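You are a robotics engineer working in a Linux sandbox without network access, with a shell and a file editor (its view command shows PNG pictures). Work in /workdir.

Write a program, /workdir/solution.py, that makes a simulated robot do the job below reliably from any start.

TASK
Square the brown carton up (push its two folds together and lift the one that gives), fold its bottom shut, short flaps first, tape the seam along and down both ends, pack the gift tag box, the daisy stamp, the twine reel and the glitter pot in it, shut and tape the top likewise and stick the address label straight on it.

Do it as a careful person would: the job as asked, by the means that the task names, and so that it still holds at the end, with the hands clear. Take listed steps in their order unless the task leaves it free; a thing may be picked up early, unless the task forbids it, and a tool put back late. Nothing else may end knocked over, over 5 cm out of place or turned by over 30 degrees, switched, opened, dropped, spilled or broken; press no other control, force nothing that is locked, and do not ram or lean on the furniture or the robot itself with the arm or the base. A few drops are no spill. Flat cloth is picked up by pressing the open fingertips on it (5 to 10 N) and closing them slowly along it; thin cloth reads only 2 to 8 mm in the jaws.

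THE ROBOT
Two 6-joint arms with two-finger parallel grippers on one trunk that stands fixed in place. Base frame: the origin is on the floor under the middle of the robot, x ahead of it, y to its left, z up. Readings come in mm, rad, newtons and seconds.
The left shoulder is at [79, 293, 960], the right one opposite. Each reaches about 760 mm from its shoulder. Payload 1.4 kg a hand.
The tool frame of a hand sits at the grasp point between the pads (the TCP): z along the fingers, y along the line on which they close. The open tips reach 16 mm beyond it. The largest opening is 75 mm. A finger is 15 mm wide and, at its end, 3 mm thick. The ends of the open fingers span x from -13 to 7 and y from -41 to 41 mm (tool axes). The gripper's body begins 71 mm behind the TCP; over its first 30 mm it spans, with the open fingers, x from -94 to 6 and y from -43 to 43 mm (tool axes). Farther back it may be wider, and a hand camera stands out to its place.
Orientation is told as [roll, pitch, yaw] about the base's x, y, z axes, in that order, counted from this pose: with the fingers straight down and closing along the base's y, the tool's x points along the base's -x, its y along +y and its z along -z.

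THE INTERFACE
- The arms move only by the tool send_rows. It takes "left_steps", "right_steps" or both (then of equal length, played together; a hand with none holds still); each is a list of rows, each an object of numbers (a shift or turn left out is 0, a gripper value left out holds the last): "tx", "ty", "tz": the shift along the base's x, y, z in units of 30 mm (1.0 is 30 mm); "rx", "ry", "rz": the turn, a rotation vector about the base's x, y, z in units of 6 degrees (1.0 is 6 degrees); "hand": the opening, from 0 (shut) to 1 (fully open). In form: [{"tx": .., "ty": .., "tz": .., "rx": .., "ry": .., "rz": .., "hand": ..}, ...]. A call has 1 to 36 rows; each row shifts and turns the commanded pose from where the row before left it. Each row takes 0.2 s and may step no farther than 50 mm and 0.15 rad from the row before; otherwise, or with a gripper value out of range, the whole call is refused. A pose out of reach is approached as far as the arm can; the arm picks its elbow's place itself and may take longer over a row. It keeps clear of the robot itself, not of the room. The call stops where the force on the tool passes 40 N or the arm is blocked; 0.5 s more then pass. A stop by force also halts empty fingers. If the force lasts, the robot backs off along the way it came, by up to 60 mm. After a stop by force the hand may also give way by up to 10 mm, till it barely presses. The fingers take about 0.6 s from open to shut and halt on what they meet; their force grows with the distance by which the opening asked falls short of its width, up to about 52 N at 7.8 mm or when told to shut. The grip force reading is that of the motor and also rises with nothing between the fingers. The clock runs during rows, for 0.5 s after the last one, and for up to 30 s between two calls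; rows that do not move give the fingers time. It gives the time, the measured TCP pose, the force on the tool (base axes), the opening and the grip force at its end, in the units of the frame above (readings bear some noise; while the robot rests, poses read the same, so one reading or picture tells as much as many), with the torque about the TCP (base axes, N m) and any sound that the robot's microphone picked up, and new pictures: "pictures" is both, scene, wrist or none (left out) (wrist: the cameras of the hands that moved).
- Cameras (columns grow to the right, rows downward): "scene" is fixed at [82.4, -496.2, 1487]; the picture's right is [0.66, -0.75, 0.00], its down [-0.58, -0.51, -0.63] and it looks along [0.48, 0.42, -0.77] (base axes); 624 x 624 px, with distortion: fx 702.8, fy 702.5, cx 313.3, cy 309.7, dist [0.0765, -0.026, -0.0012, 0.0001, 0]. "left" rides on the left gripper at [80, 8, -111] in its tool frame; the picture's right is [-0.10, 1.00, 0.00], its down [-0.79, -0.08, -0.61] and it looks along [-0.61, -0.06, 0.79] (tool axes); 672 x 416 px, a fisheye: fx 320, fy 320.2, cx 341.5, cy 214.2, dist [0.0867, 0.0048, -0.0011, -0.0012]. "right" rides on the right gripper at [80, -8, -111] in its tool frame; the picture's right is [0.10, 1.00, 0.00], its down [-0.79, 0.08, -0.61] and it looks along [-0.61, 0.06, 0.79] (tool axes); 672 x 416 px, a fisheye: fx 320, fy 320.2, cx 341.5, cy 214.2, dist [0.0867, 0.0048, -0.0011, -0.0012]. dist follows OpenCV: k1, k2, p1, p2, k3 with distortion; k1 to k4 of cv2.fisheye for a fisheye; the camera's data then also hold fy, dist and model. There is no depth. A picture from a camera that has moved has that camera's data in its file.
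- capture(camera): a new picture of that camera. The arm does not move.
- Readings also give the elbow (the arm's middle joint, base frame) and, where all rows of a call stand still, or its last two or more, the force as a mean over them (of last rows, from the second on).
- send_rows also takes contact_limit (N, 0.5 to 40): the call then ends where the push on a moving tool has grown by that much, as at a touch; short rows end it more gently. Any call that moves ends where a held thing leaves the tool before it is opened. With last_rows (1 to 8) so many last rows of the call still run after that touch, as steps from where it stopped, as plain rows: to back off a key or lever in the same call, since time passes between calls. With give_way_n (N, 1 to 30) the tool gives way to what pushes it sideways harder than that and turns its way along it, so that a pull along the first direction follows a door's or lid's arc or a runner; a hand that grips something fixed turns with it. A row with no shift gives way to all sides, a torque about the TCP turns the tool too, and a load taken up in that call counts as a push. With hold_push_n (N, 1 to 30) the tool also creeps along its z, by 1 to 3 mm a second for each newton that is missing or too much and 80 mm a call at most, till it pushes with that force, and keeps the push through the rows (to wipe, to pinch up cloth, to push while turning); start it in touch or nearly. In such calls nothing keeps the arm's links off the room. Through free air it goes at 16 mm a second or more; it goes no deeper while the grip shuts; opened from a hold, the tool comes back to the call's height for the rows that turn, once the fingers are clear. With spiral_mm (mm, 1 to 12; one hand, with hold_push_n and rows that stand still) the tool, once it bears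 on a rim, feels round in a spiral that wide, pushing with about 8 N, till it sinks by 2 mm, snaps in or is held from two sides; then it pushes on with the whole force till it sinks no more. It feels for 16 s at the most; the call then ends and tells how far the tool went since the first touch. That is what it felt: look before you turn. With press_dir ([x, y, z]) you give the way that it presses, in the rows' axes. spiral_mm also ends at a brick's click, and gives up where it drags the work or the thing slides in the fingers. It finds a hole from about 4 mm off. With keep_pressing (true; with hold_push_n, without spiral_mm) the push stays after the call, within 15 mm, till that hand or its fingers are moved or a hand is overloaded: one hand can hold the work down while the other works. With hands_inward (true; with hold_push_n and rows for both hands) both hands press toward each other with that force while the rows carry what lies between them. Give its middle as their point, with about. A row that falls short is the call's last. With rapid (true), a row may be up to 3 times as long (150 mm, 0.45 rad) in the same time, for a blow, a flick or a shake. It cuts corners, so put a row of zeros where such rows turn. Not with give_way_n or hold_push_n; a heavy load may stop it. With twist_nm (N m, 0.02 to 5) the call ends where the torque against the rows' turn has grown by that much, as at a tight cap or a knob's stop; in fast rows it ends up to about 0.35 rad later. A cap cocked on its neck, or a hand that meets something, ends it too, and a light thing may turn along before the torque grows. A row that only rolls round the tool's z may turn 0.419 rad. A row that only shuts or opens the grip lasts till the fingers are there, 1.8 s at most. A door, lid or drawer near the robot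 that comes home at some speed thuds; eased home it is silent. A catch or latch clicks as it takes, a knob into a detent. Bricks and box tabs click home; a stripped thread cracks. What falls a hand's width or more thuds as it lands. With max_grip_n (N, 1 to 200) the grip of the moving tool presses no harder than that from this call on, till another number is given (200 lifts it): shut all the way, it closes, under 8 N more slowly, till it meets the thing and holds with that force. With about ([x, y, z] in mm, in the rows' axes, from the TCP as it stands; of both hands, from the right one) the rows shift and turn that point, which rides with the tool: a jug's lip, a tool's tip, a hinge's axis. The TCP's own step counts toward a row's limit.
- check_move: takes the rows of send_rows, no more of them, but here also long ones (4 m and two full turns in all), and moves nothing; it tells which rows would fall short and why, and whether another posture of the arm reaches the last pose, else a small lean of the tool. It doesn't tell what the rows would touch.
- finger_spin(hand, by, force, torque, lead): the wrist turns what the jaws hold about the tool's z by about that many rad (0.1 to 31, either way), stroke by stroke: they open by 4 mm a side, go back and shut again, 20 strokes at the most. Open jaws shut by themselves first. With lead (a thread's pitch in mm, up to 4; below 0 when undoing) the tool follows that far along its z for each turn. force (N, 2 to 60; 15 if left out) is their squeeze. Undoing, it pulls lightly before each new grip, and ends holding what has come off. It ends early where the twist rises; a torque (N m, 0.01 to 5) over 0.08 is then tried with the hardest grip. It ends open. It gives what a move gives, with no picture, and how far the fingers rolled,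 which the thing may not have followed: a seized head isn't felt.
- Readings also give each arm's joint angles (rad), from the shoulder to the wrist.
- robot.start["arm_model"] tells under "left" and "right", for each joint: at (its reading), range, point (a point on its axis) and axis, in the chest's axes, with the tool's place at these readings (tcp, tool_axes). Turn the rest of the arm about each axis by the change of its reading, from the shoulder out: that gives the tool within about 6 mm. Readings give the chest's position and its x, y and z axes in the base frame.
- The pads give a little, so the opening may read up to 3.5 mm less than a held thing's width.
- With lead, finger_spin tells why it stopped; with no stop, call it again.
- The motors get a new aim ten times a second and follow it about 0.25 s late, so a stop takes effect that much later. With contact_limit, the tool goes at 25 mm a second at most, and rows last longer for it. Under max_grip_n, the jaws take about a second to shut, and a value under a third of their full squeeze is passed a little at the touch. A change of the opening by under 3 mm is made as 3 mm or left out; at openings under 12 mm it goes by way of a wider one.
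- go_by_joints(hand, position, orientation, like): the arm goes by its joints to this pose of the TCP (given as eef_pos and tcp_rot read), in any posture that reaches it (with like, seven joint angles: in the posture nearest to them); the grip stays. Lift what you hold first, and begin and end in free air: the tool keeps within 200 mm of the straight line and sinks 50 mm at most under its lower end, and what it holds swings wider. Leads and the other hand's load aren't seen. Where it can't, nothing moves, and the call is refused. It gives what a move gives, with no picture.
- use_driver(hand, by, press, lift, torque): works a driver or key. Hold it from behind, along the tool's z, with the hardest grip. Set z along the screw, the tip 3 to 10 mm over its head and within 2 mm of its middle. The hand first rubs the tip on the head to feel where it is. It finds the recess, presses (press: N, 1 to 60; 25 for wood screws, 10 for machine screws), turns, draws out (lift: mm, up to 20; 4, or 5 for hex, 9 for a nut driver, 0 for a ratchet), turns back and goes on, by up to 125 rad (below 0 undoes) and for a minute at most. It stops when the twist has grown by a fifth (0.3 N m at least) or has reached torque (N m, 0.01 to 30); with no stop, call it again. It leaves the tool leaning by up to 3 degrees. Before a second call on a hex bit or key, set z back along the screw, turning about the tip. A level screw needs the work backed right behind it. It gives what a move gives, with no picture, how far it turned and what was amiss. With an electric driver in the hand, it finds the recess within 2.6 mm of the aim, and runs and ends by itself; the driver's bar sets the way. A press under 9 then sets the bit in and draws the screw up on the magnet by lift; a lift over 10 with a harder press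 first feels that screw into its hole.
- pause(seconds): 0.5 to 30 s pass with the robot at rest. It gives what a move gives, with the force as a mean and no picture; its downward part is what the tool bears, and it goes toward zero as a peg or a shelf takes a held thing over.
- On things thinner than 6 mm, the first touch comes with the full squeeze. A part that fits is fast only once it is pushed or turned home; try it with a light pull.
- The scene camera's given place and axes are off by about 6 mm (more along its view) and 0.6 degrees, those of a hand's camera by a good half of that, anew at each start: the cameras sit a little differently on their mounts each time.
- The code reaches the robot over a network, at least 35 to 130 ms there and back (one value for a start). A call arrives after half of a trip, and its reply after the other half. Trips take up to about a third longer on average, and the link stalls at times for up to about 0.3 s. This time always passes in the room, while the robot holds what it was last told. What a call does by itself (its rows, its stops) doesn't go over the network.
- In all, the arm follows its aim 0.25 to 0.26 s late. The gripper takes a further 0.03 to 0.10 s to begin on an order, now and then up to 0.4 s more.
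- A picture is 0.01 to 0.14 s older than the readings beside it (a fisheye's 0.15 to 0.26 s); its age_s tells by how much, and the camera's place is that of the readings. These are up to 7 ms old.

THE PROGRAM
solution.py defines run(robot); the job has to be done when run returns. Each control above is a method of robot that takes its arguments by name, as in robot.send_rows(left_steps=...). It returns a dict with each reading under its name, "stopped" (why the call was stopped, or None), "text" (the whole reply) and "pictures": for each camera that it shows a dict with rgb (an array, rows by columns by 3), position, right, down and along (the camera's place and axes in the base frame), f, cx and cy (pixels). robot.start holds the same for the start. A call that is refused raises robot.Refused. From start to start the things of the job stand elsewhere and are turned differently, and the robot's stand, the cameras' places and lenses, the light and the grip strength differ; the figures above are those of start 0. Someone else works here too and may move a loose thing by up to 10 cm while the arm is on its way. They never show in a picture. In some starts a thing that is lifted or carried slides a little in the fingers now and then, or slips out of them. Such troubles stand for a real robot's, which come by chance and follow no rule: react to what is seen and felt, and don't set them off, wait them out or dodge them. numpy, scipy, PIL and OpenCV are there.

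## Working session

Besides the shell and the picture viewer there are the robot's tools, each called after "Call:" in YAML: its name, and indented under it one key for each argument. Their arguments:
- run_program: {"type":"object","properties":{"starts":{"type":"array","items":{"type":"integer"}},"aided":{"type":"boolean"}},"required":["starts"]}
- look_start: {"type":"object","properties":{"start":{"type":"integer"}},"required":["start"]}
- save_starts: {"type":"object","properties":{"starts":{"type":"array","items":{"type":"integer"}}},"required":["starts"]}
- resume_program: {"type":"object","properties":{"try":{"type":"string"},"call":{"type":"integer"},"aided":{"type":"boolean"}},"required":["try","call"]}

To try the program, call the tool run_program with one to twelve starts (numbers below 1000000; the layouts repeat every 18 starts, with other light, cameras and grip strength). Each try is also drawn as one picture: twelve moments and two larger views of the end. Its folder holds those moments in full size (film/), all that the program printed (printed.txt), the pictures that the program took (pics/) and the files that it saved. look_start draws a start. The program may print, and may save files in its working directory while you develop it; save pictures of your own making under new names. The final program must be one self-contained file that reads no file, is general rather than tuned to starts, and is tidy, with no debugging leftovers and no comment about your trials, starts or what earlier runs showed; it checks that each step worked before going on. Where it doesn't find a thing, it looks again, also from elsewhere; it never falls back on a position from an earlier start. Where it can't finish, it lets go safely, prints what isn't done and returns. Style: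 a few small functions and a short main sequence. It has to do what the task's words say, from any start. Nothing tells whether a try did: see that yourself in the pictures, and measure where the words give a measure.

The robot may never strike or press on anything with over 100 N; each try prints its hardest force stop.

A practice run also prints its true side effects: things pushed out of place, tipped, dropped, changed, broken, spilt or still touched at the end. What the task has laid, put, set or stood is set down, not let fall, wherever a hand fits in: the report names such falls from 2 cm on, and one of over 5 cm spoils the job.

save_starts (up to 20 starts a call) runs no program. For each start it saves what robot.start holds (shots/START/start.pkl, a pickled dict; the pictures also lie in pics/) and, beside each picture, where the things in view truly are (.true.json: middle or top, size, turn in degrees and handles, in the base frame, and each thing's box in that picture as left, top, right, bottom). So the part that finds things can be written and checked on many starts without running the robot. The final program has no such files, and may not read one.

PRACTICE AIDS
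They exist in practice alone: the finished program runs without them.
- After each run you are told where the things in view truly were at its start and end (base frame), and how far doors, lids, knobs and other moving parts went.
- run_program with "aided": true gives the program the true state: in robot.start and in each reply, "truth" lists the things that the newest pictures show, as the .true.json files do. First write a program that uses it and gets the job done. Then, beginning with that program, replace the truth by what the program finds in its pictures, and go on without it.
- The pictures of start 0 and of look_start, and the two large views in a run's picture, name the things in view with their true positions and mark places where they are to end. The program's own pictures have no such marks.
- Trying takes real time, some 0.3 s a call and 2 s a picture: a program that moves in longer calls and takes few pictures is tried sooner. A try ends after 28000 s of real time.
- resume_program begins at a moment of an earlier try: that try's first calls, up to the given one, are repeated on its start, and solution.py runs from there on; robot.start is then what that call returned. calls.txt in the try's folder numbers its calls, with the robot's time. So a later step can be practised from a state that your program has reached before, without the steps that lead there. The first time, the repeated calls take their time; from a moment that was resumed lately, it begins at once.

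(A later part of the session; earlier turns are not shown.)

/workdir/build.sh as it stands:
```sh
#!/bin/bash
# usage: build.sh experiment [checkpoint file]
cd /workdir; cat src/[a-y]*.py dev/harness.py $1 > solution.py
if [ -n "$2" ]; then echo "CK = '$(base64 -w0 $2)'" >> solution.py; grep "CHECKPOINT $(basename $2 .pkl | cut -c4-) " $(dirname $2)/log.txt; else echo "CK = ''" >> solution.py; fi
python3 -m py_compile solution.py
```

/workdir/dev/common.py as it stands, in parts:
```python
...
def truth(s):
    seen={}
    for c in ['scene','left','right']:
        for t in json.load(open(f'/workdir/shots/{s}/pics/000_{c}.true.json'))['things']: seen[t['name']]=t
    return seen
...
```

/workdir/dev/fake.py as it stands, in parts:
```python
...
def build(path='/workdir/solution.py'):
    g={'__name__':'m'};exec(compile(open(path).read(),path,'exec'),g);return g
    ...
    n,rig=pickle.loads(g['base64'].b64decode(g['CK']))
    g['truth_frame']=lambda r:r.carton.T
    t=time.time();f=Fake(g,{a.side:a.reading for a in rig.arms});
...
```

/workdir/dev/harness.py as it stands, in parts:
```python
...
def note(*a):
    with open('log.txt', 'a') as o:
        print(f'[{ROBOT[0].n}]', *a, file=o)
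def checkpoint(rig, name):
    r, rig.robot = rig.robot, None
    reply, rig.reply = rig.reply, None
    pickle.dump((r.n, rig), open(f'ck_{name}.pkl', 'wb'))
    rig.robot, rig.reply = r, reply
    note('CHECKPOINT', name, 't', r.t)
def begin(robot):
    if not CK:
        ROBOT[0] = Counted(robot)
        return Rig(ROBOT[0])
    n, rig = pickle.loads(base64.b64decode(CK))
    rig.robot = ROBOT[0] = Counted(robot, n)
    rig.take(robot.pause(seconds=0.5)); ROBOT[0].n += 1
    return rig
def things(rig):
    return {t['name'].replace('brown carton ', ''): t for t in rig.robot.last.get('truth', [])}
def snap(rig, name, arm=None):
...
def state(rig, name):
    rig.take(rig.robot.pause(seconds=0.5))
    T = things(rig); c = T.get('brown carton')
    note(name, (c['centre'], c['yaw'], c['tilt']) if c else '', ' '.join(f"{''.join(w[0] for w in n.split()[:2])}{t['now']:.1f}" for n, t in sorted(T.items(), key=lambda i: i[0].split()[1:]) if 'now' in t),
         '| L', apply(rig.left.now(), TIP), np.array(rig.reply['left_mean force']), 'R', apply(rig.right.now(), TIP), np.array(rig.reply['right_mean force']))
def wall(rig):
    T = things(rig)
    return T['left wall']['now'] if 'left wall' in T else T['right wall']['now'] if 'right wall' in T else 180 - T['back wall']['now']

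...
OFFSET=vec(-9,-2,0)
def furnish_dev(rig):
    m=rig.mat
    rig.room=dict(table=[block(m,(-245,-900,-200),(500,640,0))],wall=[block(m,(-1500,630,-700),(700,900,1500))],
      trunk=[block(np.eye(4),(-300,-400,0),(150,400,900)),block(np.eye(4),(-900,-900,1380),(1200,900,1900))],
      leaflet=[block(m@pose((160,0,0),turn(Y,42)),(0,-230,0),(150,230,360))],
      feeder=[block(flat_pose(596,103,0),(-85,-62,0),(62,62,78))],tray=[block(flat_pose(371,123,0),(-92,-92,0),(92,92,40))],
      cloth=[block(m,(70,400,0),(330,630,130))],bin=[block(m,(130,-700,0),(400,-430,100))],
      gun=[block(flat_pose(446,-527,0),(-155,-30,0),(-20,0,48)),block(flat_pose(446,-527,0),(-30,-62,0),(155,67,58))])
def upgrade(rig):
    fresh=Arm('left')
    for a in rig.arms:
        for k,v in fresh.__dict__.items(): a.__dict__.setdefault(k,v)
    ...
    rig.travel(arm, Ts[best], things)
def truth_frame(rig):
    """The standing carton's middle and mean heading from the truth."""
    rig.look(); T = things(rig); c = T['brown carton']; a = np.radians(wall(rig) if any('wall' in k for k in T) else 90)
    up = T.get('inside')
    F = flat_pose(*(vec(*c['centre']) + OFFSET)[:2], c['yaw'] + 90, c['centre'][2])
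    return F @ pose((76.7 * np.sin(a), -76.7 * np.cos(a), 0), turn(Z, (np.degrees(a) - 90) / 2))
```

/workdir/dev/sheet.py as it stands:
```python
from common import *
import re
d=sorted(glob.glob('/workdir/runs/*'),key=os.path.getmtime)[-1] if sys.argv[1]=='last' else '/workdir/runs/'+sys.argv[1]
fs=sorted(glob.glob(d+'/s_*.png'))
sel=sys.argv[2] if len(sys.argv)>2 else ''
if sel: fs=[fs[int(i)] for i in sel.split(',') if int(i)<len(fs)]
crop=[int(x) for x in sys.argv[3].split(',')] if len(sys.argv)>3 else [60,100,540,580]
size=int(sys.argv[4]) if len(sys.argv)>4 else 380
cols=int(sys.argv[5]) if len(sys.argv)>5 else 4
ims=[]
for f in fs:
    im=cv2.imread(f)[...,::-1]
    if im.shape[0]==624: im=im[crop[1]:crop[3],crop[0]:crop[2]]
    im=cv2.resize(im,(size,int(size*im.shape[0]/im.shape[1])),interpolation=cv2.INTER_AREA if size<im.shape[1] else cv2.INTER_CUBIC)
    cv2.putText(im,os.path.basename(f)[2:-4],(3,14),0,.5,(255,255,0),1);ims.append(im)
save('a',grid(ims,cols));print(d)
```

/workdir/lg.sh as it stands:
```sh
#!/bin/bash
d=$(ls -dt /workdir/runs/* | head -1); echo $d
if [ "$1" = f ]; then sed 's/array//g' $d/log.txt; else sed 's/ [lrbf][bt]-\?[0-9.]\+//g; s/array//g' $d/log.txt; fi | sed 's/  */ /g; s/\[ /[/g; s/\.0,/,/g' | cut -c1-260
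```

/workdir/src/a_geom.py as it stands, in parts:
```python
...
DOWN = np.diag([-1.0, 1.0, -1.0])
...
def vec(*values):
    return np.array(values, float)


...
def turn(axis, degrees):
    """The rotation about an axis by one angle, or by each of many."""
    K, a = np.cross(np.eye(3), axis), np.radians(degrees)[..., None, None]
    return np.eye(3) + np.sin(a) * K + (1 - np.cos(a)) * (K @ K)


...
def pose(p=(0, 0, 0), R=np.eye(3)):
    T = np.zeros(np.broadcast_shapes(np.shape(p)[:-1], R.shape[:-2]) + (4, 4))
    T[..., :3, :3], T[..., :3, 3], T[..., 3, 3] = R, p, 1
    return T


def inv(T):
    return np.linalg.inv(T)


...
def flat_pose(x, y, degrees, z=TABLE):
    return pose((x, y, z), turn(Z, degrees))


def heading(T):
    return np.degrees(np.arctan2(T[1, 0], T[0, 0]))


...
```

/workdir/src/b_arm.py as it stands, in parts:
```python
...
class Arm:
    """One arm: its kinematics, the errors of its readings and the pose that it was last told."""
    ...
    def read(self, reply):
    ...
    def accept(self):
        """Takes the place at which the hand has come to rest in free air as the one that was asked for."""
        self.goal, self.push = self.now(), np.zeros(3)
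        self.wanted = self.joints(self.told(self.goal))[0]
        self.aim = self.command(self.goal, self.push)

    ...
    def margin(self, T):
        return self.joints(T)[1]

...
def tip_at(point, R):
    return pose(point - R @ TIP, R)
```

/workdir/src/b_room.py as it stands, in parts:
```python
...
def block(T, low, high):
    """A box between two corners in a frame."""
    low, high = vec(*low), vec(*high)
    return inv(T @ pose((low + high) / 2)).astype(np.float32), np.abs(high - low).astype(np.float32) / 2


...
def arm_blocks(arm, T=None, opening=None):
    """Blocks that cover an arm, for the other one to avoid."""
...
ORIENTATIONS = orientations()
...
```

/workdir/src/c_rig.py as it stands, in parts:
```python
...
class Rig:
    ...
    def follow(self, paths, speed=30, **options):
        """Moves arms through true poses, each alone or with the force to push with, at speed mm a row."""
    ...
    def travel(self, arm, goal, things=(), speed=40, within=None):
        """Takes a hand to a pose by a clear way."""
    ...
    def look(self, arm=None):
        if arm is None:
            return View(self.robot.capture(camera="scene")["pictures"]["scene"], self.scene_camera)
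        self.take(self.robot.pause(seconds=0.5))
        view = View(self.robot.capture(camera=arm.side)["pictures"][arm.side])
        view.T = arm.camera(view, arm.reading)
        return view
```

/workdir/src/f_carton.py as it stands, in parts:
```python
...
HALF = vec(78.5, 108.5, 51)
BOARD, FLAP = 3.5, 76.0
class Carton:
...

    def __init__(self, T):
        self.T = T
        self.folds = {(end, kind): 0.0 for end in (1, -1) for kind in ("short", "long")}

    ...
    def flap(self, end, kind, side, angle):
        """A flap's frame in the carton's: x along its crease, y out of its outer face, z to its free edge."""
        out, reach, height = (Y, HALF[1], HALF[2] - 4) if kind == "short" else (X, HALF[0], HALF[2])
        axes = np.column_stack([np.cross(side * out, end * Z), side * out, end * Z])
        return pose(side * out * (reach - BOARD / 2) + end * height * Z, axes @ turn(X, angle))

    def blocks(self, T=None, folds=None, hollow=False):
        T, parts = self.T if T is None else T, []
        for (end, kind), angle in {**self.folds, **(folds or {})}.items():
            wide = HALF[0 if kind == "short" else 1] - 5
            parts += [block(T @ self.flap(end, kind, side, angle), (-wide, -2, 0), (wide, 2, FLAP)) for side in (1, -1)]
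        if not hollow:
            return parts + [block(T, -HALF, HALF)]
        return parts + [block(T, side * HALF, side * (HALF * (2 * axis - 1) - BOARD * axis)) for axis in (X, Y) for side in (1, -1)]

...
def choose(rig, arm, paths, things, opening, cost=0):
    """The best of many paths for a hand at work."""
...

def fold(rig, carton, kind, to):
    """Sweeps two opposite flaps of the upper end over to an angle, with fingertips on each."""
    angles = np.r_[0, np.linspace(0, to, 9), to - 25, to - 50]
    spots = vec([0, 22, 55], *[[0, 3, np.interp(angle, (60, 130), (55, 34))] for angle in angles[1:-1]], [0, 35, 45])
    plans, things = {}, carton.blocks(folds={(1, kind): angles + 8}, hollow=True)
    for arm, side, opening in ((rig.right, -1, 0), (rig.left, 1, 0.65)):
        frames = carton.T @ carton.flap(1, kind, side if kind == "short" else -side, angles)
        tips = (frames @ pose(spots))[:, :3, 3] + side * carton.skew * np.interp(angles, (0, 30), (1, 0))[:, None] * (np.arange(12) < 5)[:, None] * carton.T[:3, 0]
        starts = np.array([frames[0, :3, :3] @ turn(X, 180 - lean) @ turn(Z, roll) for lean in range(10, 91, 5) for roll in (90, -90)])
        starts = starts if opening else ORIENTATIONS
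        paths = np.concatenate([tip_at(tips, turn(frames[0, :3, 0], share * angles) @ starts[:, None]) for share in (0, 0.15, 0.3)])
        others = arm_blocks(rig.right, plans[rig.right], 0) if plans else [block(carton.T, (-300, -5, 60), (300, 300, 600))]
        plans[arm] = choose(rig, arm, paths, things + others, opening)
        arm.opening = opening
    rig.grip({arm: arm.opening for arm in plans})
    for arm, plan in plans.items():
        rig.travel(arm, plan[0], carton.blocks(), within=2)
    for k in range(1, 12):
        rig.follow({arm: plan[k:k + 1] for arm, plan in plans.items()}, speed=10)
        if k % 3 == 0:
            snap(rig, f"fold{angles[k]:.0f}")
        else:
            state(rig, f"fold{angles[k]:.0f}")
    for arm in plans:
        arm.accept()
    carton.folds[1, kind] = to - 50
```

View /workdir/v/a.png

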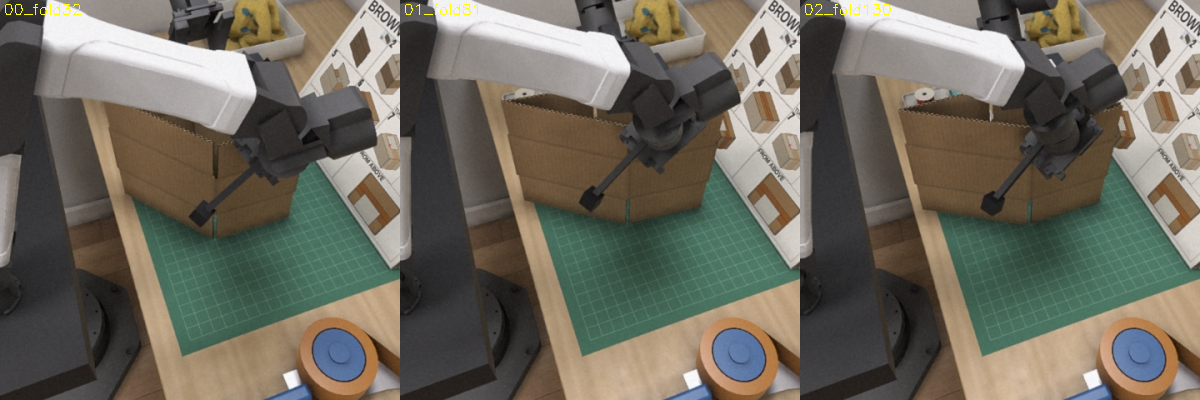

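View /workdir/start0/pics/000_scene.png

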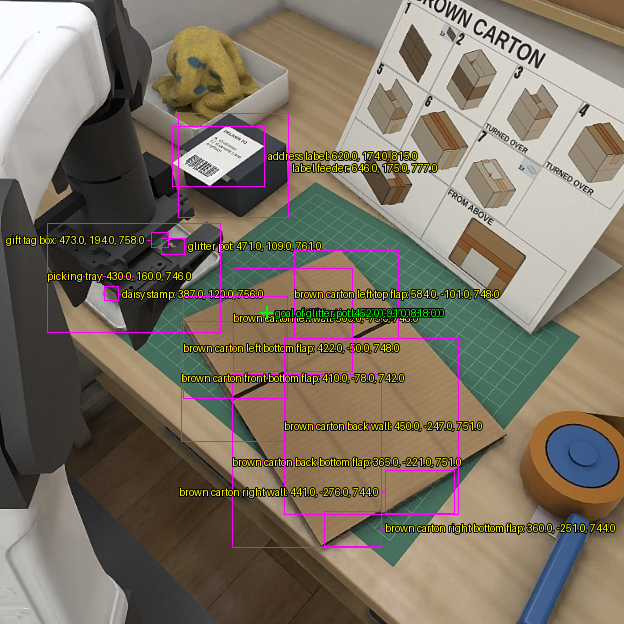

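```bash
cd /workdir; python3 - <<'E'
import re
s=open('src/f_carton.py').read()
s=s.replace('''    def __init__(self, T):
        self.T = T
''','''    shear = 0.0

    def __init__(self, T):
        self.T = T
''')
s=s.replace('''        return pose(side * out * (reach - BOARD / 2) + end * height * Z, axes @ turn(X, angle))
''','''        slant = turn(Z, self.shear)
        out, axes = (out, slant @ axes) if kind == "short" else (slant @ out, axes)
        return pose(side * out * (reach - BOARD / 2) + end * height * Z, axes @ turn(X, angle))
''')
s=s.replace('''    def blocks(self, T=None, folds=None, hollow=False):
        T, parts = self.T if T is None else T, []
        for (end, kind), angle in {**self.folds, **(folds or {})}.items():
            wide = HALF[0 if kind == "short" else 1] - 5
            parts += [block(T @ self.flap(end, kind, side, angle), (-wide, -2, 0), (wide, 2, FLAP)) for side in (1, -1)]
''','''    def blocks(self, T=None, folds=None, hollow=False, but=()):
        T, parts = self.T if T is None else T, []
        for (end, kind), angle in {**self.folds, **(folds or {})}.items():
            wide = HALF[0 if kind == "short" else 1] - 5
            parts += [block(T @ self.flap(end, kind, side, angle), (-wide, -2, 0), (wide, 2, FLAP)) for side in (1, -1) if (end, kind, side) not in but]
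''')
s=s[:s.index('def fold(rig')]
s+='''def pinch(rig, arm, carton, kind, side, things=()):
    """Takes an upright flap of the upper end from above. Returns the way out."""
    frame, paths, costs = carton.T @ carton.flap(1, kind, side, 0), [], []
    for along, yaw, roll in itertools.product((-25, 0, 25), range(-40, 41, 10), (0, 180)):
        grip = frame @ pose((along, 0, 48), turn(Y, yaw) @ turn(X, 180) @ turn(Z, roll))
        paths.append([grip @ pose((0, 0, -65)), grip])
        costs.append((abs(along) + abs(yaw) / 2) / 12)
    plan = choose(rig, arm, np.array(paths), [*carton.blocks(but=[(1, kind, side)]), *things], 0.7, np.array(costs))
    rig.grip({arm: 0.7})
    rig.travel(arm, plan[0], carton.blocks(), within=2)
    rig.follow({arm: plan[1:]}, speed=12)
    rig.grip({arm: 0}, rows=5)
    return plan


def sweep(rig, arm, carton, kind, side, to, things=()):
    """A path on which shut fingers sweep a flap of the upper end over to an angle."""
    angles = np.r_[0, 0, np.linspace(0, to, 9)]
    spots = vec([0, 30, 100], [0, 25, 58], *[[0, 3, np.interp(angle, (60, 130), (58, 40))] for angle in angles[2:]])
    frames = carton.T @ carton.flap(1, kind, side, angles)
    tips = (frames @ pose(spots))[:, :3, 3]
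    paths = tip_at(tips, ORIENTATIONS[ORIENTATIONS[:, 2, 2] < -0.7, None])
    cost = 10 * np.abs(paths[:, 0, :3, 0] @ frames[0, :3, 1]) + 30 * np.abs(paths[:, 0, :3, 2] @ frames[0, :3, 1] + 0.2)
    return choose(rig, arm, paths, [*carton.blocks(hollow=True, but=[(1, kind, side)]), *things], 0, cost), angles
'''
open('src/f_carton.py','w').write(s)
s=open('dev/harness.py').read()
s=s[:s.index('def truth_frame')]+'''def truth_frame(rig):
    """Sets the standing carton's frame and shear from the truth."""
    rig.look(); T = things(rig); c = T['brown carton']; a = np.radians(wall(rig) if any('wall' in k for k in T) else 90)
    F = flat_pose(*(vec(*c['centre']) + OFFSET)[:2], c['yaw'] + 90, c['centre'][2])
    rig.carton.T, rig.carton.shear = F @ pose((76.7 * np.sin(a), -76.7 * np.cos(a), 0)), np.degrees(a) - 90
    note('carton', rig.carton.T[:3, 3], heading(rig.carton.T).round(1), rig.carton.shear.round(1))
'''
open('dev/harness.py','w').write(s)
s=open('dev/fake.py').read()
s=s.replace("g['truth_frame']=lambda r:r.carton.T","g['truth_frame']=lambda r:None")
open('dev/fake.py','w').write(s)
E
cat > dev/e1.py <<'E'

def run(robot):
    rig=begin(robot); upgrade(rig); furnish_dev(rig)
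    L,R=rig.arms
    L.accept();R.accept()
    carton=rig.carton
    truth_frame(rig)
    hold=pinch(rig,L,carton,'short',1)
    state(rig,'pinched')
    F=carton.T@pose((0,106,0))
    rig.follow({L:[F@pose(R=turn(Z,-carton.shear))@inv(F)@hold[1]]},speed=10)
    state(rig,'turned')
    truth_frame(rig)
    checkpoint(rig,'pinched')
    plan,angles=sweep(rig,R,carton,'short',-1,130,arm_blocks(L))
    rig.grip({R:0})
    rig.travel(R,plan[0],carton.blocks(),within=2)
    for k in range(1,len(plan)):
        rig.follow({R:plan[k:k+1]},speed=10)
        (snap if k%3==1 else state)(rig,f'fold{angles[k]:.0f}')
    rig.follow({R:[plan[-3]]},speed=10); state(rig,'back')
    rig.follow({R:[pose((0,0,30))@plan[-3]]},speed=10); state(rig,'back')
    rig.follow({R:[pose((0,0,110))@plan[-3]]},speed=10); snap(rig,'free'); snap(rig,'freeR',R)
    checkpoint(rig,'one')
E
./build.sh dev/e1.py runs/027_start16/ck_stood.pkl; cd dev; python3 fake.py
```

```text
[183] CHECKPOINT stood t 0
choose left 3 of 54 mark 4.8 along [ 63.6   9.  -76.6] cam [-75.8 -10.7 -64.3]
choose right 3 of 1032 mark 1.3 along [ 26.2  22.  -94. ] cam [-66.1 -66.8 -34.1]
robot time 27.599999999999994 cpu 0.40192341804504395 bad 0
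```

Call:
resume_program:
  try: "runs/027_start16"
  call: 183
  aided: true

```text
start 16: the program ran to its end; ended at 319 s after 45 calls; force stops 0; side effects: carton left bottom is still touched; picture: runs/033_start16/film.png
truly, at the start (base frame, mm): brown carton middle [425.0, -140.0, 742.0], turned -90.0 degrees; gift tag box middle [422.0, 160.0, 758.0], turned -90.0 degrees; brown carton inside top [380.0, -140.0, 818.0], turned -90.0 degrees; daisy stamp middle [338.0, 83.0, 756.0], turned -90.0 degrees; twine reel middle [338.0, 167.0, 761.0], turned -90.0 degrees; glitter pot middle [422.0, 75.0, 761.0], turned -90.0 degrees; address label middle [579.0, 105.0, 815.0], turned -90.0 degrees; brown carton left bottom flap middle [340.0, -110.0, 748.0], turned to 0.0 degrees (shut 90.0, open 0.0); brown carton front bottom flap middle [336.0, -140.0, 742.0], turned to 0.0 degrees (shut 90.0, open 0.0); picking tray middle [380.0, 125.0, 746.0], turned -90.0 degrees; brown carton left wall middle [425.0, -110.0, 748.0], turned to 2.0 degrees (shut 90.0, open 0.0); brown carton back bottom flap middle [336.0, -290.0, 751.0], turned to 0.0 degrees (shut 90.0, open 0.0); brown carton left top flap middle [510.0, -110.0, 748.0], turned to 0.0 degrees (shut 90.0, open 0.0); brown carton back wall middle [425.0, -290.0, 751.0], turned to 178.0 degrees (shut 90.0, open 0.0); brown carton front top flap middle [514.0, -140.0, 742.0], turned to 0.0 degrees (shut 90.0, open 0.0); brown carton right bottom flap middle [340.0, -320.0, 744.0], turned to -0.0 degrees (shut 90.0, open 0.0)
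truly, at the end (base frame, mm): brown carton middle [398.0, -164.0, 867.0], turned -65.0 degrees; gift tag box middle [422.0, 160.0, 758.0], turned -90.0 degrees; brown carton inside top [467.0, -131.0, 912.0], turned -65.0 degrees; daisy stamp middle [338.0, 83.0, 756.0], turned -90.0 degrees; twine reel middle [338.0, 167.0, 761.0], turned -90.0 degrees; glitter pot middle [422.0, 75.0, 761.0], turned -90.0 degrees; address label middle [579.0, 105.0, 815.0], turned -90.0 degrees; brown carton left bottom flap middle [428.0, -50.0, 952.0], turned to 1.8 degrees (shut 90.0, open 0.0); brown carton right bottom flap middle [517.0, -242.0, 952.0], turned to 1.5 degrees (shut 90.0, open 0.0); brown carton left wall middle [428.0, -48.0, 867.0], turned to 78.3 degrees (shut 90.0, open 0.0); brown carton front bottom flap middle [398.0, -164.0, 956.0], turned to 0.1 degrees (shut 90.0, open 0.0); brown carton back bottom flap middle [545.0, -129.0, 956.0], turned to 4.0 degrees (shut 90.0, open 0.0); brown carton back wall middle [547.0, -127.0, 867.0], turned to 101.7 degrees (shut 90.0, open 0.0); brown carton right wall middle [518.0, -242.0, 867.0], turned to 78.3 degrees (shut 90.0, open 0.0); brown carton left top flap middle [428.0, -49.0, 782.0], turned to 0.8 degrees (shut 90.0, open 0.0); brown carton front top flap middle [398.0, -164.0, 778.0], turned to -1.3 degrees (shut 90.0, open 0.0)
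truly, parts that move: brown carton left bottom flap turns from 90 (shut) to 0 (open) degrees: 0 at the start, 0 to 3.4 on the way, 1.8 at the end; brown carton front bottom flap turns from 90 (shut) to 0 (open) degrees: 0 at the start, 0 to 0.2 on the way, 0.1 at the end; brown carton left wall turns from 90 (shut) to 0 (open) degrees: 2 at the start, 2 to 80.8 on the way, 78.3 at the end; brown carton back bottom flap turns from 90 (shut) to 0 (open) degrees: 0 at the start, 0 to 4.8 on the way, 4 at the end; brown carton left top flap turns from 90 (shut) to 0 (open) degrees: 0 at the start, 0 to 0.9 on the way, 0.8 at the end; brown carton back wall turns from 90 (shut) to 0 (open) degrees: 178 at the start, 99.2 to 178 on the way, 101.7 at the end; brown carton front top flap turns from 90 (shut) to 0 (open) degrees: 0 at the start, -1.3 to 1.3 on the way, -1.3 at the end; brown carton right bottom flap turns from 90 (shut) to 0 (open) degrees: -0 at the start, -0.6 to 1.8 on the way, 1.5 at the end
```

```bash
cd /workdir; ./lg.sh f; cd dev; python3 sheet.py last "" 60,100,540,580 400 3
```

```text
/workdir/runs/033_start16
[185] carton [443.6 -161.9 866. ] 13.0 -9.9
[185] choose left 3 of 54 mark 5.6 along [64.2 3.5 -76.6] cam [-76.5 -4.1 -64.3]
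[191] pinched ([376, -167, 866.0], -77, 90) lb0.7 fb0.2 bb4.8 rb-0.6 lt0.9 ft1.2 bt0.1 lw79.9 bw100.1 | L [433.2 -55.9 950.3] [1.4 -3. 3.6] R [275.9 -299.7 1001.4] [1. 0.6 0.9]
[193] turned ([393, -176, 867.0], -68, 90) lb0.3 fb0.2 bb4.8 rb-0.6 lt0.9 ft1.2 bt0.2 lw80.8 bw99.2 | L [430.8 -55.5 950.4] [-3.7 6.2 -2.6] R [275.5 -299.7 1000.8] [1. 0.6 0.9]
[194] carton [458.8 -161. 867. ] 22.0 -9.2
[194] CHECKPOINT pinched t 282.3
[194] choose right 2 of 1032 mark 0.4 along [26.2 22. -94. ] cam [-45.7 -83. -32.1]
[195] OUT OF REACH right -0.04056324621633922 [513.6 -295.8 1021.8] [0. 0.7 -1. 1.6 0.2 -1. ]
[196] OUT OF REACH right -0.04056324621633811 [513.6 -295.8 1021.8] [0. 0.7 -1. 1.6 0.2 -1. ]
[197] OUT OF REACH right -0.04056324621633567 [513.6 -295.8 1021.8] [0. 0.7 -1. 1.6 0.2 -1. ]
[198] OUT OF REACH right -0.04056324621633456 [513.3 -297.7 1021.7] [0. 0.7 -1. 1.6 0.2 -1. ]
[199] OUT OF REACH right -0.04056324621634122 [513.1 -297.6 1021.7] [0. 0.7 -1. 1.6 0.2 -1. ]
[202] fold0 ([393, -176, 867.0], -68, 90) lb0 rb-1 fb0 bb5 lt1 rt-0 lw81 rw81 bw99 | L [431.1 -55.6 950.6] [-2.5 4.9 -1.9] R [507. -285. 972.1] [0.2 -1.3 -1.3]
[204] fold0 ([392, -176, 867.0], -68, 90) lb0.4 rb1.8 fb0.2 bb4.8 lt0.9 rt-0.0 lw80.7 rw80.7 bw99.3 | L [430.8 -55.2 950.5] [-1. 2.4 -1. ] R [502.4 -265.6 972.4] [5.8 -1.1 2.4]
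[206] fold16 ([393, -170, 867.0], -67, 90) lb2.2 rb1.7 fb0.2 bb4.8 lt0.9 rt-0.0 lw80.1 rw80.1 bw99.9 | L [429.6 -50.1 950.4] [-1.9 3.1 -0.6] R [503.7 -257.5 974.2] [6.3 -2.6 2.6]
[208] fold32 ([394, -166, 867.0], -66, 90) lb3 rb2 fb0 bb5 lt1 rt-0 lw79 rw79 bw101 | L [428.9 -47.8 950.3] [-1.7 3.2 0.3] R [506.9 -252. 974.2] [7.2 -3.8 4.3]
[210] fold49 ([397, -162, 867.0], -64, 90) lb3.0 rb1.5 fb0.1 bb4.7 lt0.8 rt-0.0 lw77.0 rw77.0 bw103.0 | L [428.1 -46. 950.1] [-2. 3.1 0.3] R [513.5 -247.4 972.5] [6.8 -5.2 4. ]
[212] fold65 ([398, -159, 866.0], -63, 90) lb3.0 rb1.5 fb0.1 bb4.6 lt0.8 rt-0.0 lw76.3 rw76.3 bw103.7 | L [428. -44. 950.2] [-1.8 3.6 0.6] R [516.7 -243.9 972.5] [5.4 -6.4 7. ]
[214] fold81 ([401, -157, 866.0], -62, 90) lb3 rb1 fb0 bb5 lt1 rt-0 lw75 rw75 bw105 | L [428.6 -43.1 950.1] [-1.4 3.1 -0.6] R [521.5 -240.3 971.9] [6. -6.3 9.7]
[216] fold98 ([405, -154, 866.0], -59, 90) lb3.3 rb1.1 fb0.1 bb4.5 lt0.8 rt-0.4 lw72.1 rw72.1 bw107.9 | L [427.7 -43.3 949.6] [-1.8 3.2 0.3] R [532.1 -235.9 969.7] [-1. -4.3 12. ]
[218] fold114 ([406, -153, 866.0], -58, 91) lb3.3 rb1.0 fb0.1 bb4.5 lt0.8 rt-1.5 lw70.6 rw70.6 bw109.4 | L [427.6 -42.7 949.2] [-0.9 2.9 0.3] R [537.6 -235. 964.9] [0.1 -2.8 14.2]
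[220] fold130 ([406, -154, 866.0], -58, 91) lb3 rb1 fb0 bb4 lt1 rt-2 lw71 rw71 bw109 | L [427.9 -43.1 949.3] [-1.1 2. -0.7] R [539.8 -240.1 956.7] [-2.4 -3.2 12.4]
[222] back ([403, -154, 867.0], -58, 90) lb3.4 rb1.1 fb0.1 bb4.4 lt0.8 rt-1.5 ft-1.3 lw70.8 rw70.8 bw109.2 | L [425.9 -43.5 949.4] [-2.7 3.1 0.9] R [533. -241.5 957.8] [-1.9 -7.5 3.5]
[224] back ([395, -155, 867.0], -63, 90) lb3.1 rb1.5 fb0.1 bb4.1 lt0.8 rt-1.5 ft-1.3 lw75.7 rw75.7 bw104.3 | L [425.7 -40.5 950. ] [-3.3 4. 1.4] R [514.5 -248.7 960.3] [-1.5 -7.7 -0.9]
[226] free ([398, -163, 867.0], -65, 90) lb2 rb2 fb0 bb4 lt1 ft-1 lw78 bw102 rw78 | L [429.8 -46. 950.6] [-2.6 1.6 0.1] R [490.1 -214. 1024.4] [-3.7 -0.7 -2.8]
[228] freeR ([398, -164, 867.0], -65, 90) lb2 rb2 fb0 bb4 lt1 ft-1 lw78 bw102 rw78 | L [430. -46.3 950.7] [-0.8 2.9 0.5] R [490.1 -214. 1024.4] [-1.6 -0.7 -1.7]
[228] CHECKPOINT one t 318.8
/workdir/runs/033_start16
```

View /workdir/v/a.png

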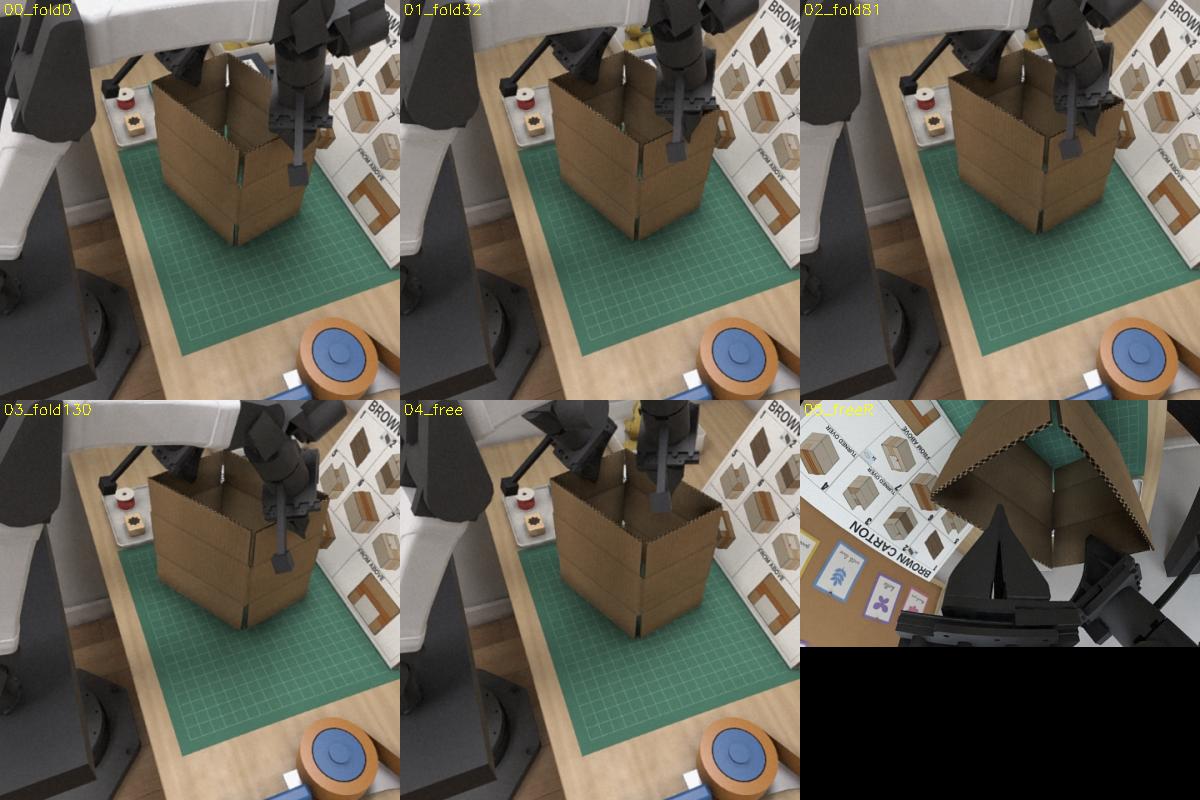

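```bash
cd /workdir; for r in 012 013 014; do echo "== $r"; sed -n '/^def run/,$p' runs/${r}_start16/solution.py | grep -v "^CK" ; done; sed 's/ [lrbf][bt]-\?[0-9.]\+//g; s/array//g;s/  */ /g' runs/014_start16/log.txt | cut -c1-200 | tail -32; echo; sed -n '/^def run/,$p' runs/027_start16/solution.py | grep -v "^CK"
```

```text
== 012
def run(robot):
    rig=begin(robot)
    L,R=rig.arms
    calibrate(rig)
    checkpoint(rig,'cal')
    rig.grip({L:0,R:0})
    snap(rig,'start')
    c=things(rig)['brown carton']
    C=flat_pose(c['centre'][0]-9,c['centre'][1]-2,c['yaw']+90)
    P=lambda *p: apply(C,p)
    RL=facing((0.5,-0.6,-1),vec(-1,0,0))
    RR=facing((0.2,0.3,-1),-X)
    rig.move({L:tip_at(P(0,120,60),RL),R:tip_at(P(0,-266,60),RR)});state(rig,'above')
    rig.move({L:tip_at(P(0,112,6),RL),R:tip_at(P(0,-264,6),RR)},speed=15,within=1.5);state(rig,'ready')
    stop=(tip_at(P(0,108,1),RL),vec(0,-3,-10))
    rig.follow({L:[stop],R:[tip_at(P(0,-260,4),RR)]},speed=5);state(rig,'stop');joints_log(rig)
    for F,h in ((5,0),(10,0),(10,10),(10,20),(14,20),(18,20),(22,20),(26,20),(30,20)):
        s=h/360
        st=rig.follow({L:[(stop[0],vec(0,-F*0.8,-10))],R:[(tip_at(P(0,-258,4+h),RR),F*vec(0,1,-s))]},speed=5);state(rig,f'push {F} {h} {st}');joints_log(rig)
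        if wall(rig)>5 or st: break
    snap(rig,'pushed')
    checkpoint(rig,'gave')
== 013
def run(robot):
    rig=begin(robot)
    L,R=rig.arms
    snap(rig,'start')
    C=flat_pose(425-9,-137-2,0)
    P=lambda *p: apply(C,p)
    RL=facing((0.5,-0.6,-1),vec(-1,0,0))
    RR=facing((0.2,0.3,-1),-X)
    stop=L.goal
    def arc(a,r=153,out=2):
        a=np.radians(a); return tip_at(P(0,-105-r*np.cos(a)-out*np.sin(a),2+r*np.sin(a)-out*np.cos(a)),RR)
    def al(a): a=np.radians(a); return vec(0,np.cos(a),-np.sin(a))
    for a,F,r in ((15,12,153),(25,6,153),(40,3,150),(60,1,145),(80,0,140),(95,0,135)):
        st=rig.follow({L:[(stop,vec(0,-F*0.8,-8))],R:[(arc(a,r),F*al(a/2))]},speed=10);state(rig,f'arc {a} {st}')
        if a in (40,95): snap(rig,f'arc{a}')
    for a in (85,70,50):
        st=rig.follow({R:[arc(a,135)]},speed=10);state(rig,f'back {a} {st}')
    snap(rig,'back')
    rig.robot.pause(seconds=10);state(rig,'later')
    checkpoint(rig,'half')
== 014
def run(robot):
    rig=begin(robot)
    L,R=rig.arms
    C=flat_pose(427-9,-139-2,1)
    P=lambda *p: apply(C,p)
    RR=facing((0.2,0.3,-1),-X)
    def arc(a,r=140,out=2):
        a=np.radians(a); return tip_at(P(0,-105-r*np.cos(a)-out*np.sin(a),2+r*np.sin(a)-out*np.cos(a)),RR)
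    def rest(name):
        rig.robot.capture(camera='scene');state(rig,name)
    for a in (40,25,10):
        st=rig.follow({R:[arc(a,145)]},speed=10);rest(f'back {a} {st}')
    RL=facing((0.3,-0.1,-1),-X)
    stop=L.goal
    for top in (115,130,145):
        rig.follow({R:[arc(a) for a in range(int(wall(rig)),96,10)]+[arc(95)]},speed=15);rest('up')
        rig.follow({L:[tip_at(P(0,135,30),stop[:3,:3]),tip_at(P(0,150,180),stop[:3,:3]),tip_at(P(0,70,175),RL)]},speed=25)
        def on(a,d=0): a=np.radians(a); return tip_at(P(0,70-150*np.cos(a),3+148*np.sin(a)+d),RL)
        rig.follow({L:[(on(92),vec(0,1,-4))]},speed=10);rest('on top')
        rig.follow({R:[arc(80),arc(40,160)]},speed=20);rest('right off')
        rig.follow({L:[(on(a),vec(0,1.5,-3)) for a in range(95,top+1,5)]},speed=10);rest(f'over {top}')
        snap(rig,f'over{top}')
        rig.follow({L:[tip_at(P(0,130,190),RL)]},speed=8);rest('free')
        rig.robot.pause(seconds=10);rest('later')
        snap(rig,f'rest{top}')
        if wall(rig)>85: break
        c=things(rig)['brown carton'];C=flat_pose(c['centre'][0]-9,c['centre'][1]-2,c['yaw']+90)
        stop=tip_at(P(0,110,2),stop[:3,:3])
        rig.follow({L:[tip_at(P(0,140,100),stop[:3,:3]),(stop,vec(0,0,-6))],R:[arc(30),arc(30)]},speed=20)
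    checkpoint(rig,'square')
[115] back 40 None ([427.0, -139.0, 742.0], -89.0, 0) lw42.7 rw42.7 bw137.3 | L [413.6 -32.3 744.1] [-1.9 3.6 13. ] R [ 420.5 -359.3 835.9] [-3.7 2. 0.2]
[118] back 25 None ([427.0, -139.0, 742.0], -89.0, 0) lw37.8 rw37.8 bw142.2 | L [413.6 -32.3 744.1] [-2. 3.6 13. ] R [ 422.4 -378.7 803.4] [-0.3 0.9 1.1]
[121] back 10 None ([427.0, -139.0, 742.0], -89.0, 0) lw37.8 rw37.8 bw142.2 | L [413.6 -32.3 744.1] [-2.2 3.6 13. ] R [ 423.2 -390.4 767.2] [0.1 0.6 1.4]
[124] up ([428.0, -140.0, 744.0], -89.0, 1) lw92.3 rw92.3 bw87.7 | L [413.6 -32.3 744.1] [-1.9 3.6 13. ] R [ 422.3 -244.3 882.1] [ 4.4 -2.3 0.4]
[128] on top ([435.0, -155.0, 807.0], -93.0, 38) lw124.6 rw124.6 bw55.4 | L [415.9 -38. 878.1] [1.9 1.2 1.8] R [ 421.6 -249.9 879.9] [ 2.8 -3.1 -0. ]
[131] right off ([426.0, -131.0, 742.0], -90.0, 0) lw71.3 rw71.3 bw108.7 | L [415.3 -47.6 878.1] [0.3 0.5 0.2] R [ 422.2 -370.7 845.3] [-4.4 2.3 -0.4]
[134] over 115 ([426.0, -131.0, 742.0], -90.0, 0) lw71.3 rw71.3 bw108.7 | L [409.9 7.6 862.5] [ 4.2 -4.1 0.2] R [ 422.8 -370.9 845.7] [-3.7 2.2 -0.5]
[135] over115 ([426.0, -131.0, 742.0], -90.0, 0) lw71 rw71 bw109 | L [409.9 7.6 862.5] [ 3.5 -4.5 1.1] R [ 422.8 -370.9 845.7] [-4.4 1.3 -0.7]
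[138] free ([426.0, -131.0, 742.0], -90.0, 0) rw71.3 lw71.3 bw108.7 | L [418.7 -11.4 929.4] [-1.7 1.7 -1.2] R [ 422.8 -370.9 845.7] [-2.7 1.5 0.2]
[141] later ([426.0, -131.0, 742.0], -90.0, 0) rw71.3 lw71.3 bw108.7 | L [418.5 -12.5 930. ] [-1.5 1.6 -1. ] R [ 422.8 -371.4 845.3] [-2.3 1.2 0. ]
[142] rest115 ([426.0, -131.0, 742.0], -90.0, 0) rw71 lw71 bw109 | L [418.5 -12.5 930. ] [-1.4 1.4 -0.1] R [ 422.8 -371.4 845.3] [-3. 1.6 0.2]
[146] up ([427.0, -109.0, 742.0], -90.0, 0) lw85.2 rw85.2 bw94.8 | L [400.9 -0.9 742.2] [-8.8 12.3 21.4] R [ 417.8 -231.1 882.5] [ 3.4 -1.3 0.6]
[150] on top ([429.0, -108.0, 742.0], -91.0, 0) bw95.4 rw84.6 lw84.6 | L [416.5 -57.5 899.8] [ 2.8 -4.9 7.7] R [ 417.1 -231.1 881.9] [ 3.2 -0.7 0.4]
[153] right off ([429.0, -108.0, 742.0], -91.0, 0) bw95.4 lw84.6 rw84.6 | L [416.6 -58.1 899.9] [ 2.7 -4.5 7.4] R [ 417.1 -362.8 844.5] [-3.6 1.8 -0.2]
[156] over 130 ([423.0, -128.0, 748.0], -93.0, 4) bw45.0 lw135.0 rw135.0 | L [415.7 47.6 852.5] [ 3.7 -3. 2.5] R [ 417. -362.8 844.1] [-3. 1.6 0.1]
[157] over130 ([423.0, -128.0, 748.0], -93.0, 4) bw45 lw135 rw135 | L [415.7 47.6 852.5] [ 3.5 -2. 2.2] R [ 417. -362.8 844.1] [-3.2 1.7 -1.3]
[160] free ([422.0, -128.0, 742.0], -93.0, 0) rw85.2 lw85.2 bw94.8 | L [420.1 -1.8 932.6] [-4.3 4.1 -1.9] R [ 417.3 -362.9 844.3] [-2.7 1.4 -0.5]
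[163] later ([422.0, -128.0, 742.0], -93.0, 0) rw85.2 lw85.2 bw94.8 | L [420.2 -3.1 933.4] [-3.3 3. -1.6] R [ 418. -363.1 844.8] [-2.3 1.1 -0.1]
[164] rest130 ([422.0, -128.0, 742.0], -93.0, 0) rw85 lw85 bw95 | L [420.2 -3.1 933.4] [-3.6 3.1 -1.3] R [ 418. -363.1 844.8] [-2.7 1.4 -0.5]
[164] CHECKPOINT square t 231.0

def run(robot):
    rig=begin(robot); upgrade(rig); furnish_dev(rig); rig.robot.n=182
    L,R=rig.arms
    for a in rig.arms: a.aim=a.reading; a.accept()
    R.opening=0.5
    pass
    T=truth_frame(rig); note(T[:3,3],heading(T),T[2,2])
    rig.carton=carton=Carton(flat_pose(*T[:2,3],heading(T),TABLE+127))
    checkpoint(rig,'stood')
    fold(rig,carton,'short',130)
    snap(rig,'short'); rig.robot.pause(seconds=10); state(rig,'later')
    checkpoint(rig,'short')
```

```bash
cd /workdir/dev; cat common.py | head -40; cat > t19.py <<'E'
from common import *
import fake
g=fake.build();globals().update(g)
a=Arm('right')
for z in (790,850,900,950,985,1020,1060):
    row=[]
    for r in range(200,751,50):
        leans=np.arange(-60,100,1.)
        T=pose(a.base*(1,1,0)+(r,0,z),turn(Y,-leans)@DOWN)
        ok=leans[a.margin(T)>0.05]
        row.append(f"{ok.min():.0f}..{ok.max():.0f}" if len(ok) else '-')
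    print(z,' '.join(f"{x:>8}" for x in row))
print('   ',' '.join(f"{x:>8}" for x in range(200,751,50)))
E
python3 t19.py
```

```text
import sys,glob,pickle,json,os
sys.path.insert(0,'/workdir')
def load(*parts):
    g={}
    for f in sorted(glob.glob('/workdir/src/*.py')):
        if not parts or os.path.basename(f)[0] in parts:
            exec(compile(open(f).read(),f,'exec'),g)
    return g
import numpy as np,cv2
def start(s): return pickle.load(open(f'/workdir/shots/{s}/start.pkl','rb'))
def truth(s):
    seen={}
    for c in ['scene','left','right']:
        for t in json.load(open(f'/workdir/shots/{s}/pics/000_{c}.true.json'))['things']: seen[t['name']]=t
    return seen
def pic(path):
    d=json.load(open(path[:-4]+'.json')); d['rgb']=cv2.imread(path)[...,::-1].copy(); return d
def save(name,im,f=1):
    if im.ndim==2: im=np.dstack([im]*3)
    if f!=1: im=cv2.resize(im,None,fx=f,fy=f,interpolation=cv2.INTER_CUBIC if f>1 else cv2.INTER_AREA)
    cv2.imwrite('/workdir/v/'+name+'.png',np.clip(im,0,255).astype(np.uint8)[...,::-1])
def grid(ims,cols):
    h=max(i.shape[0] for i in ims);w=max(i.shape[1] for i in ims)
    ims=[np.pad(i if i.ndim==3 else np.dstack([i]*3),((0,h-i.shape[0]),(0,w-i.shape[1]),(0,0))) for i in ims]
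    while len(ims)%cols: ims.append(ims[0]*0)
    return np.vstack([np.hstack(ims[i:i+cols]) for i in range(0,len(ims),cols)])
np.set_printoptions(precision=2,suppress=True,linewidth=160)
def lastrun(): return sorted(glob.glob('/workdir/runs/*'),key=os.path.getmtime)[-1]
def snapview(View,run,k):
    d=lastrun() if run=='last' else '/workdir/runs/'+run
    s=pickle.load(open(sorted(glob.glob(d+'/s_*.pkl'))[k],'rb')); v=View.__new__(View); v.__dict__.update(s['view']); v.info=s; return v
790  -57..34  -46..44  -37..58  -27..66  -18..70   -7..75    5..80   17..86   29..92   41..99   55..99   79..95
850  -48..45  -38..52  -30..62  -21..74  -13..78   -4..81    8..86   20..91   31..96   43..99   56..99   76..99
900  -37..60  -29..62  -22..69  -15..83   -7..85    1..87   12..91   23..95   34..99   46..99   59..99   76..99
950  -22..69  -18..74  -13..78   -7..89    0..92    7..94   17..97   28..99   39..99   50..99   62..99   79..99
985  -11..73   -9..83   -5..85   -1..95    5..97   12..98   22..99   32..99   42..99   53..99   65..99   82..99
1020    0..78    0..91    2..93    6..99   11..99   17..99   26..99   36..99   46..99   57..99   69..99   86..99
1060   12..84   10..99   11..99   13..99   17..99   23..99   32..99   42..99   51..99   62..99   74..99   91..99
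         200      250      300      350      400      450      500      550      600      650      700      750
```

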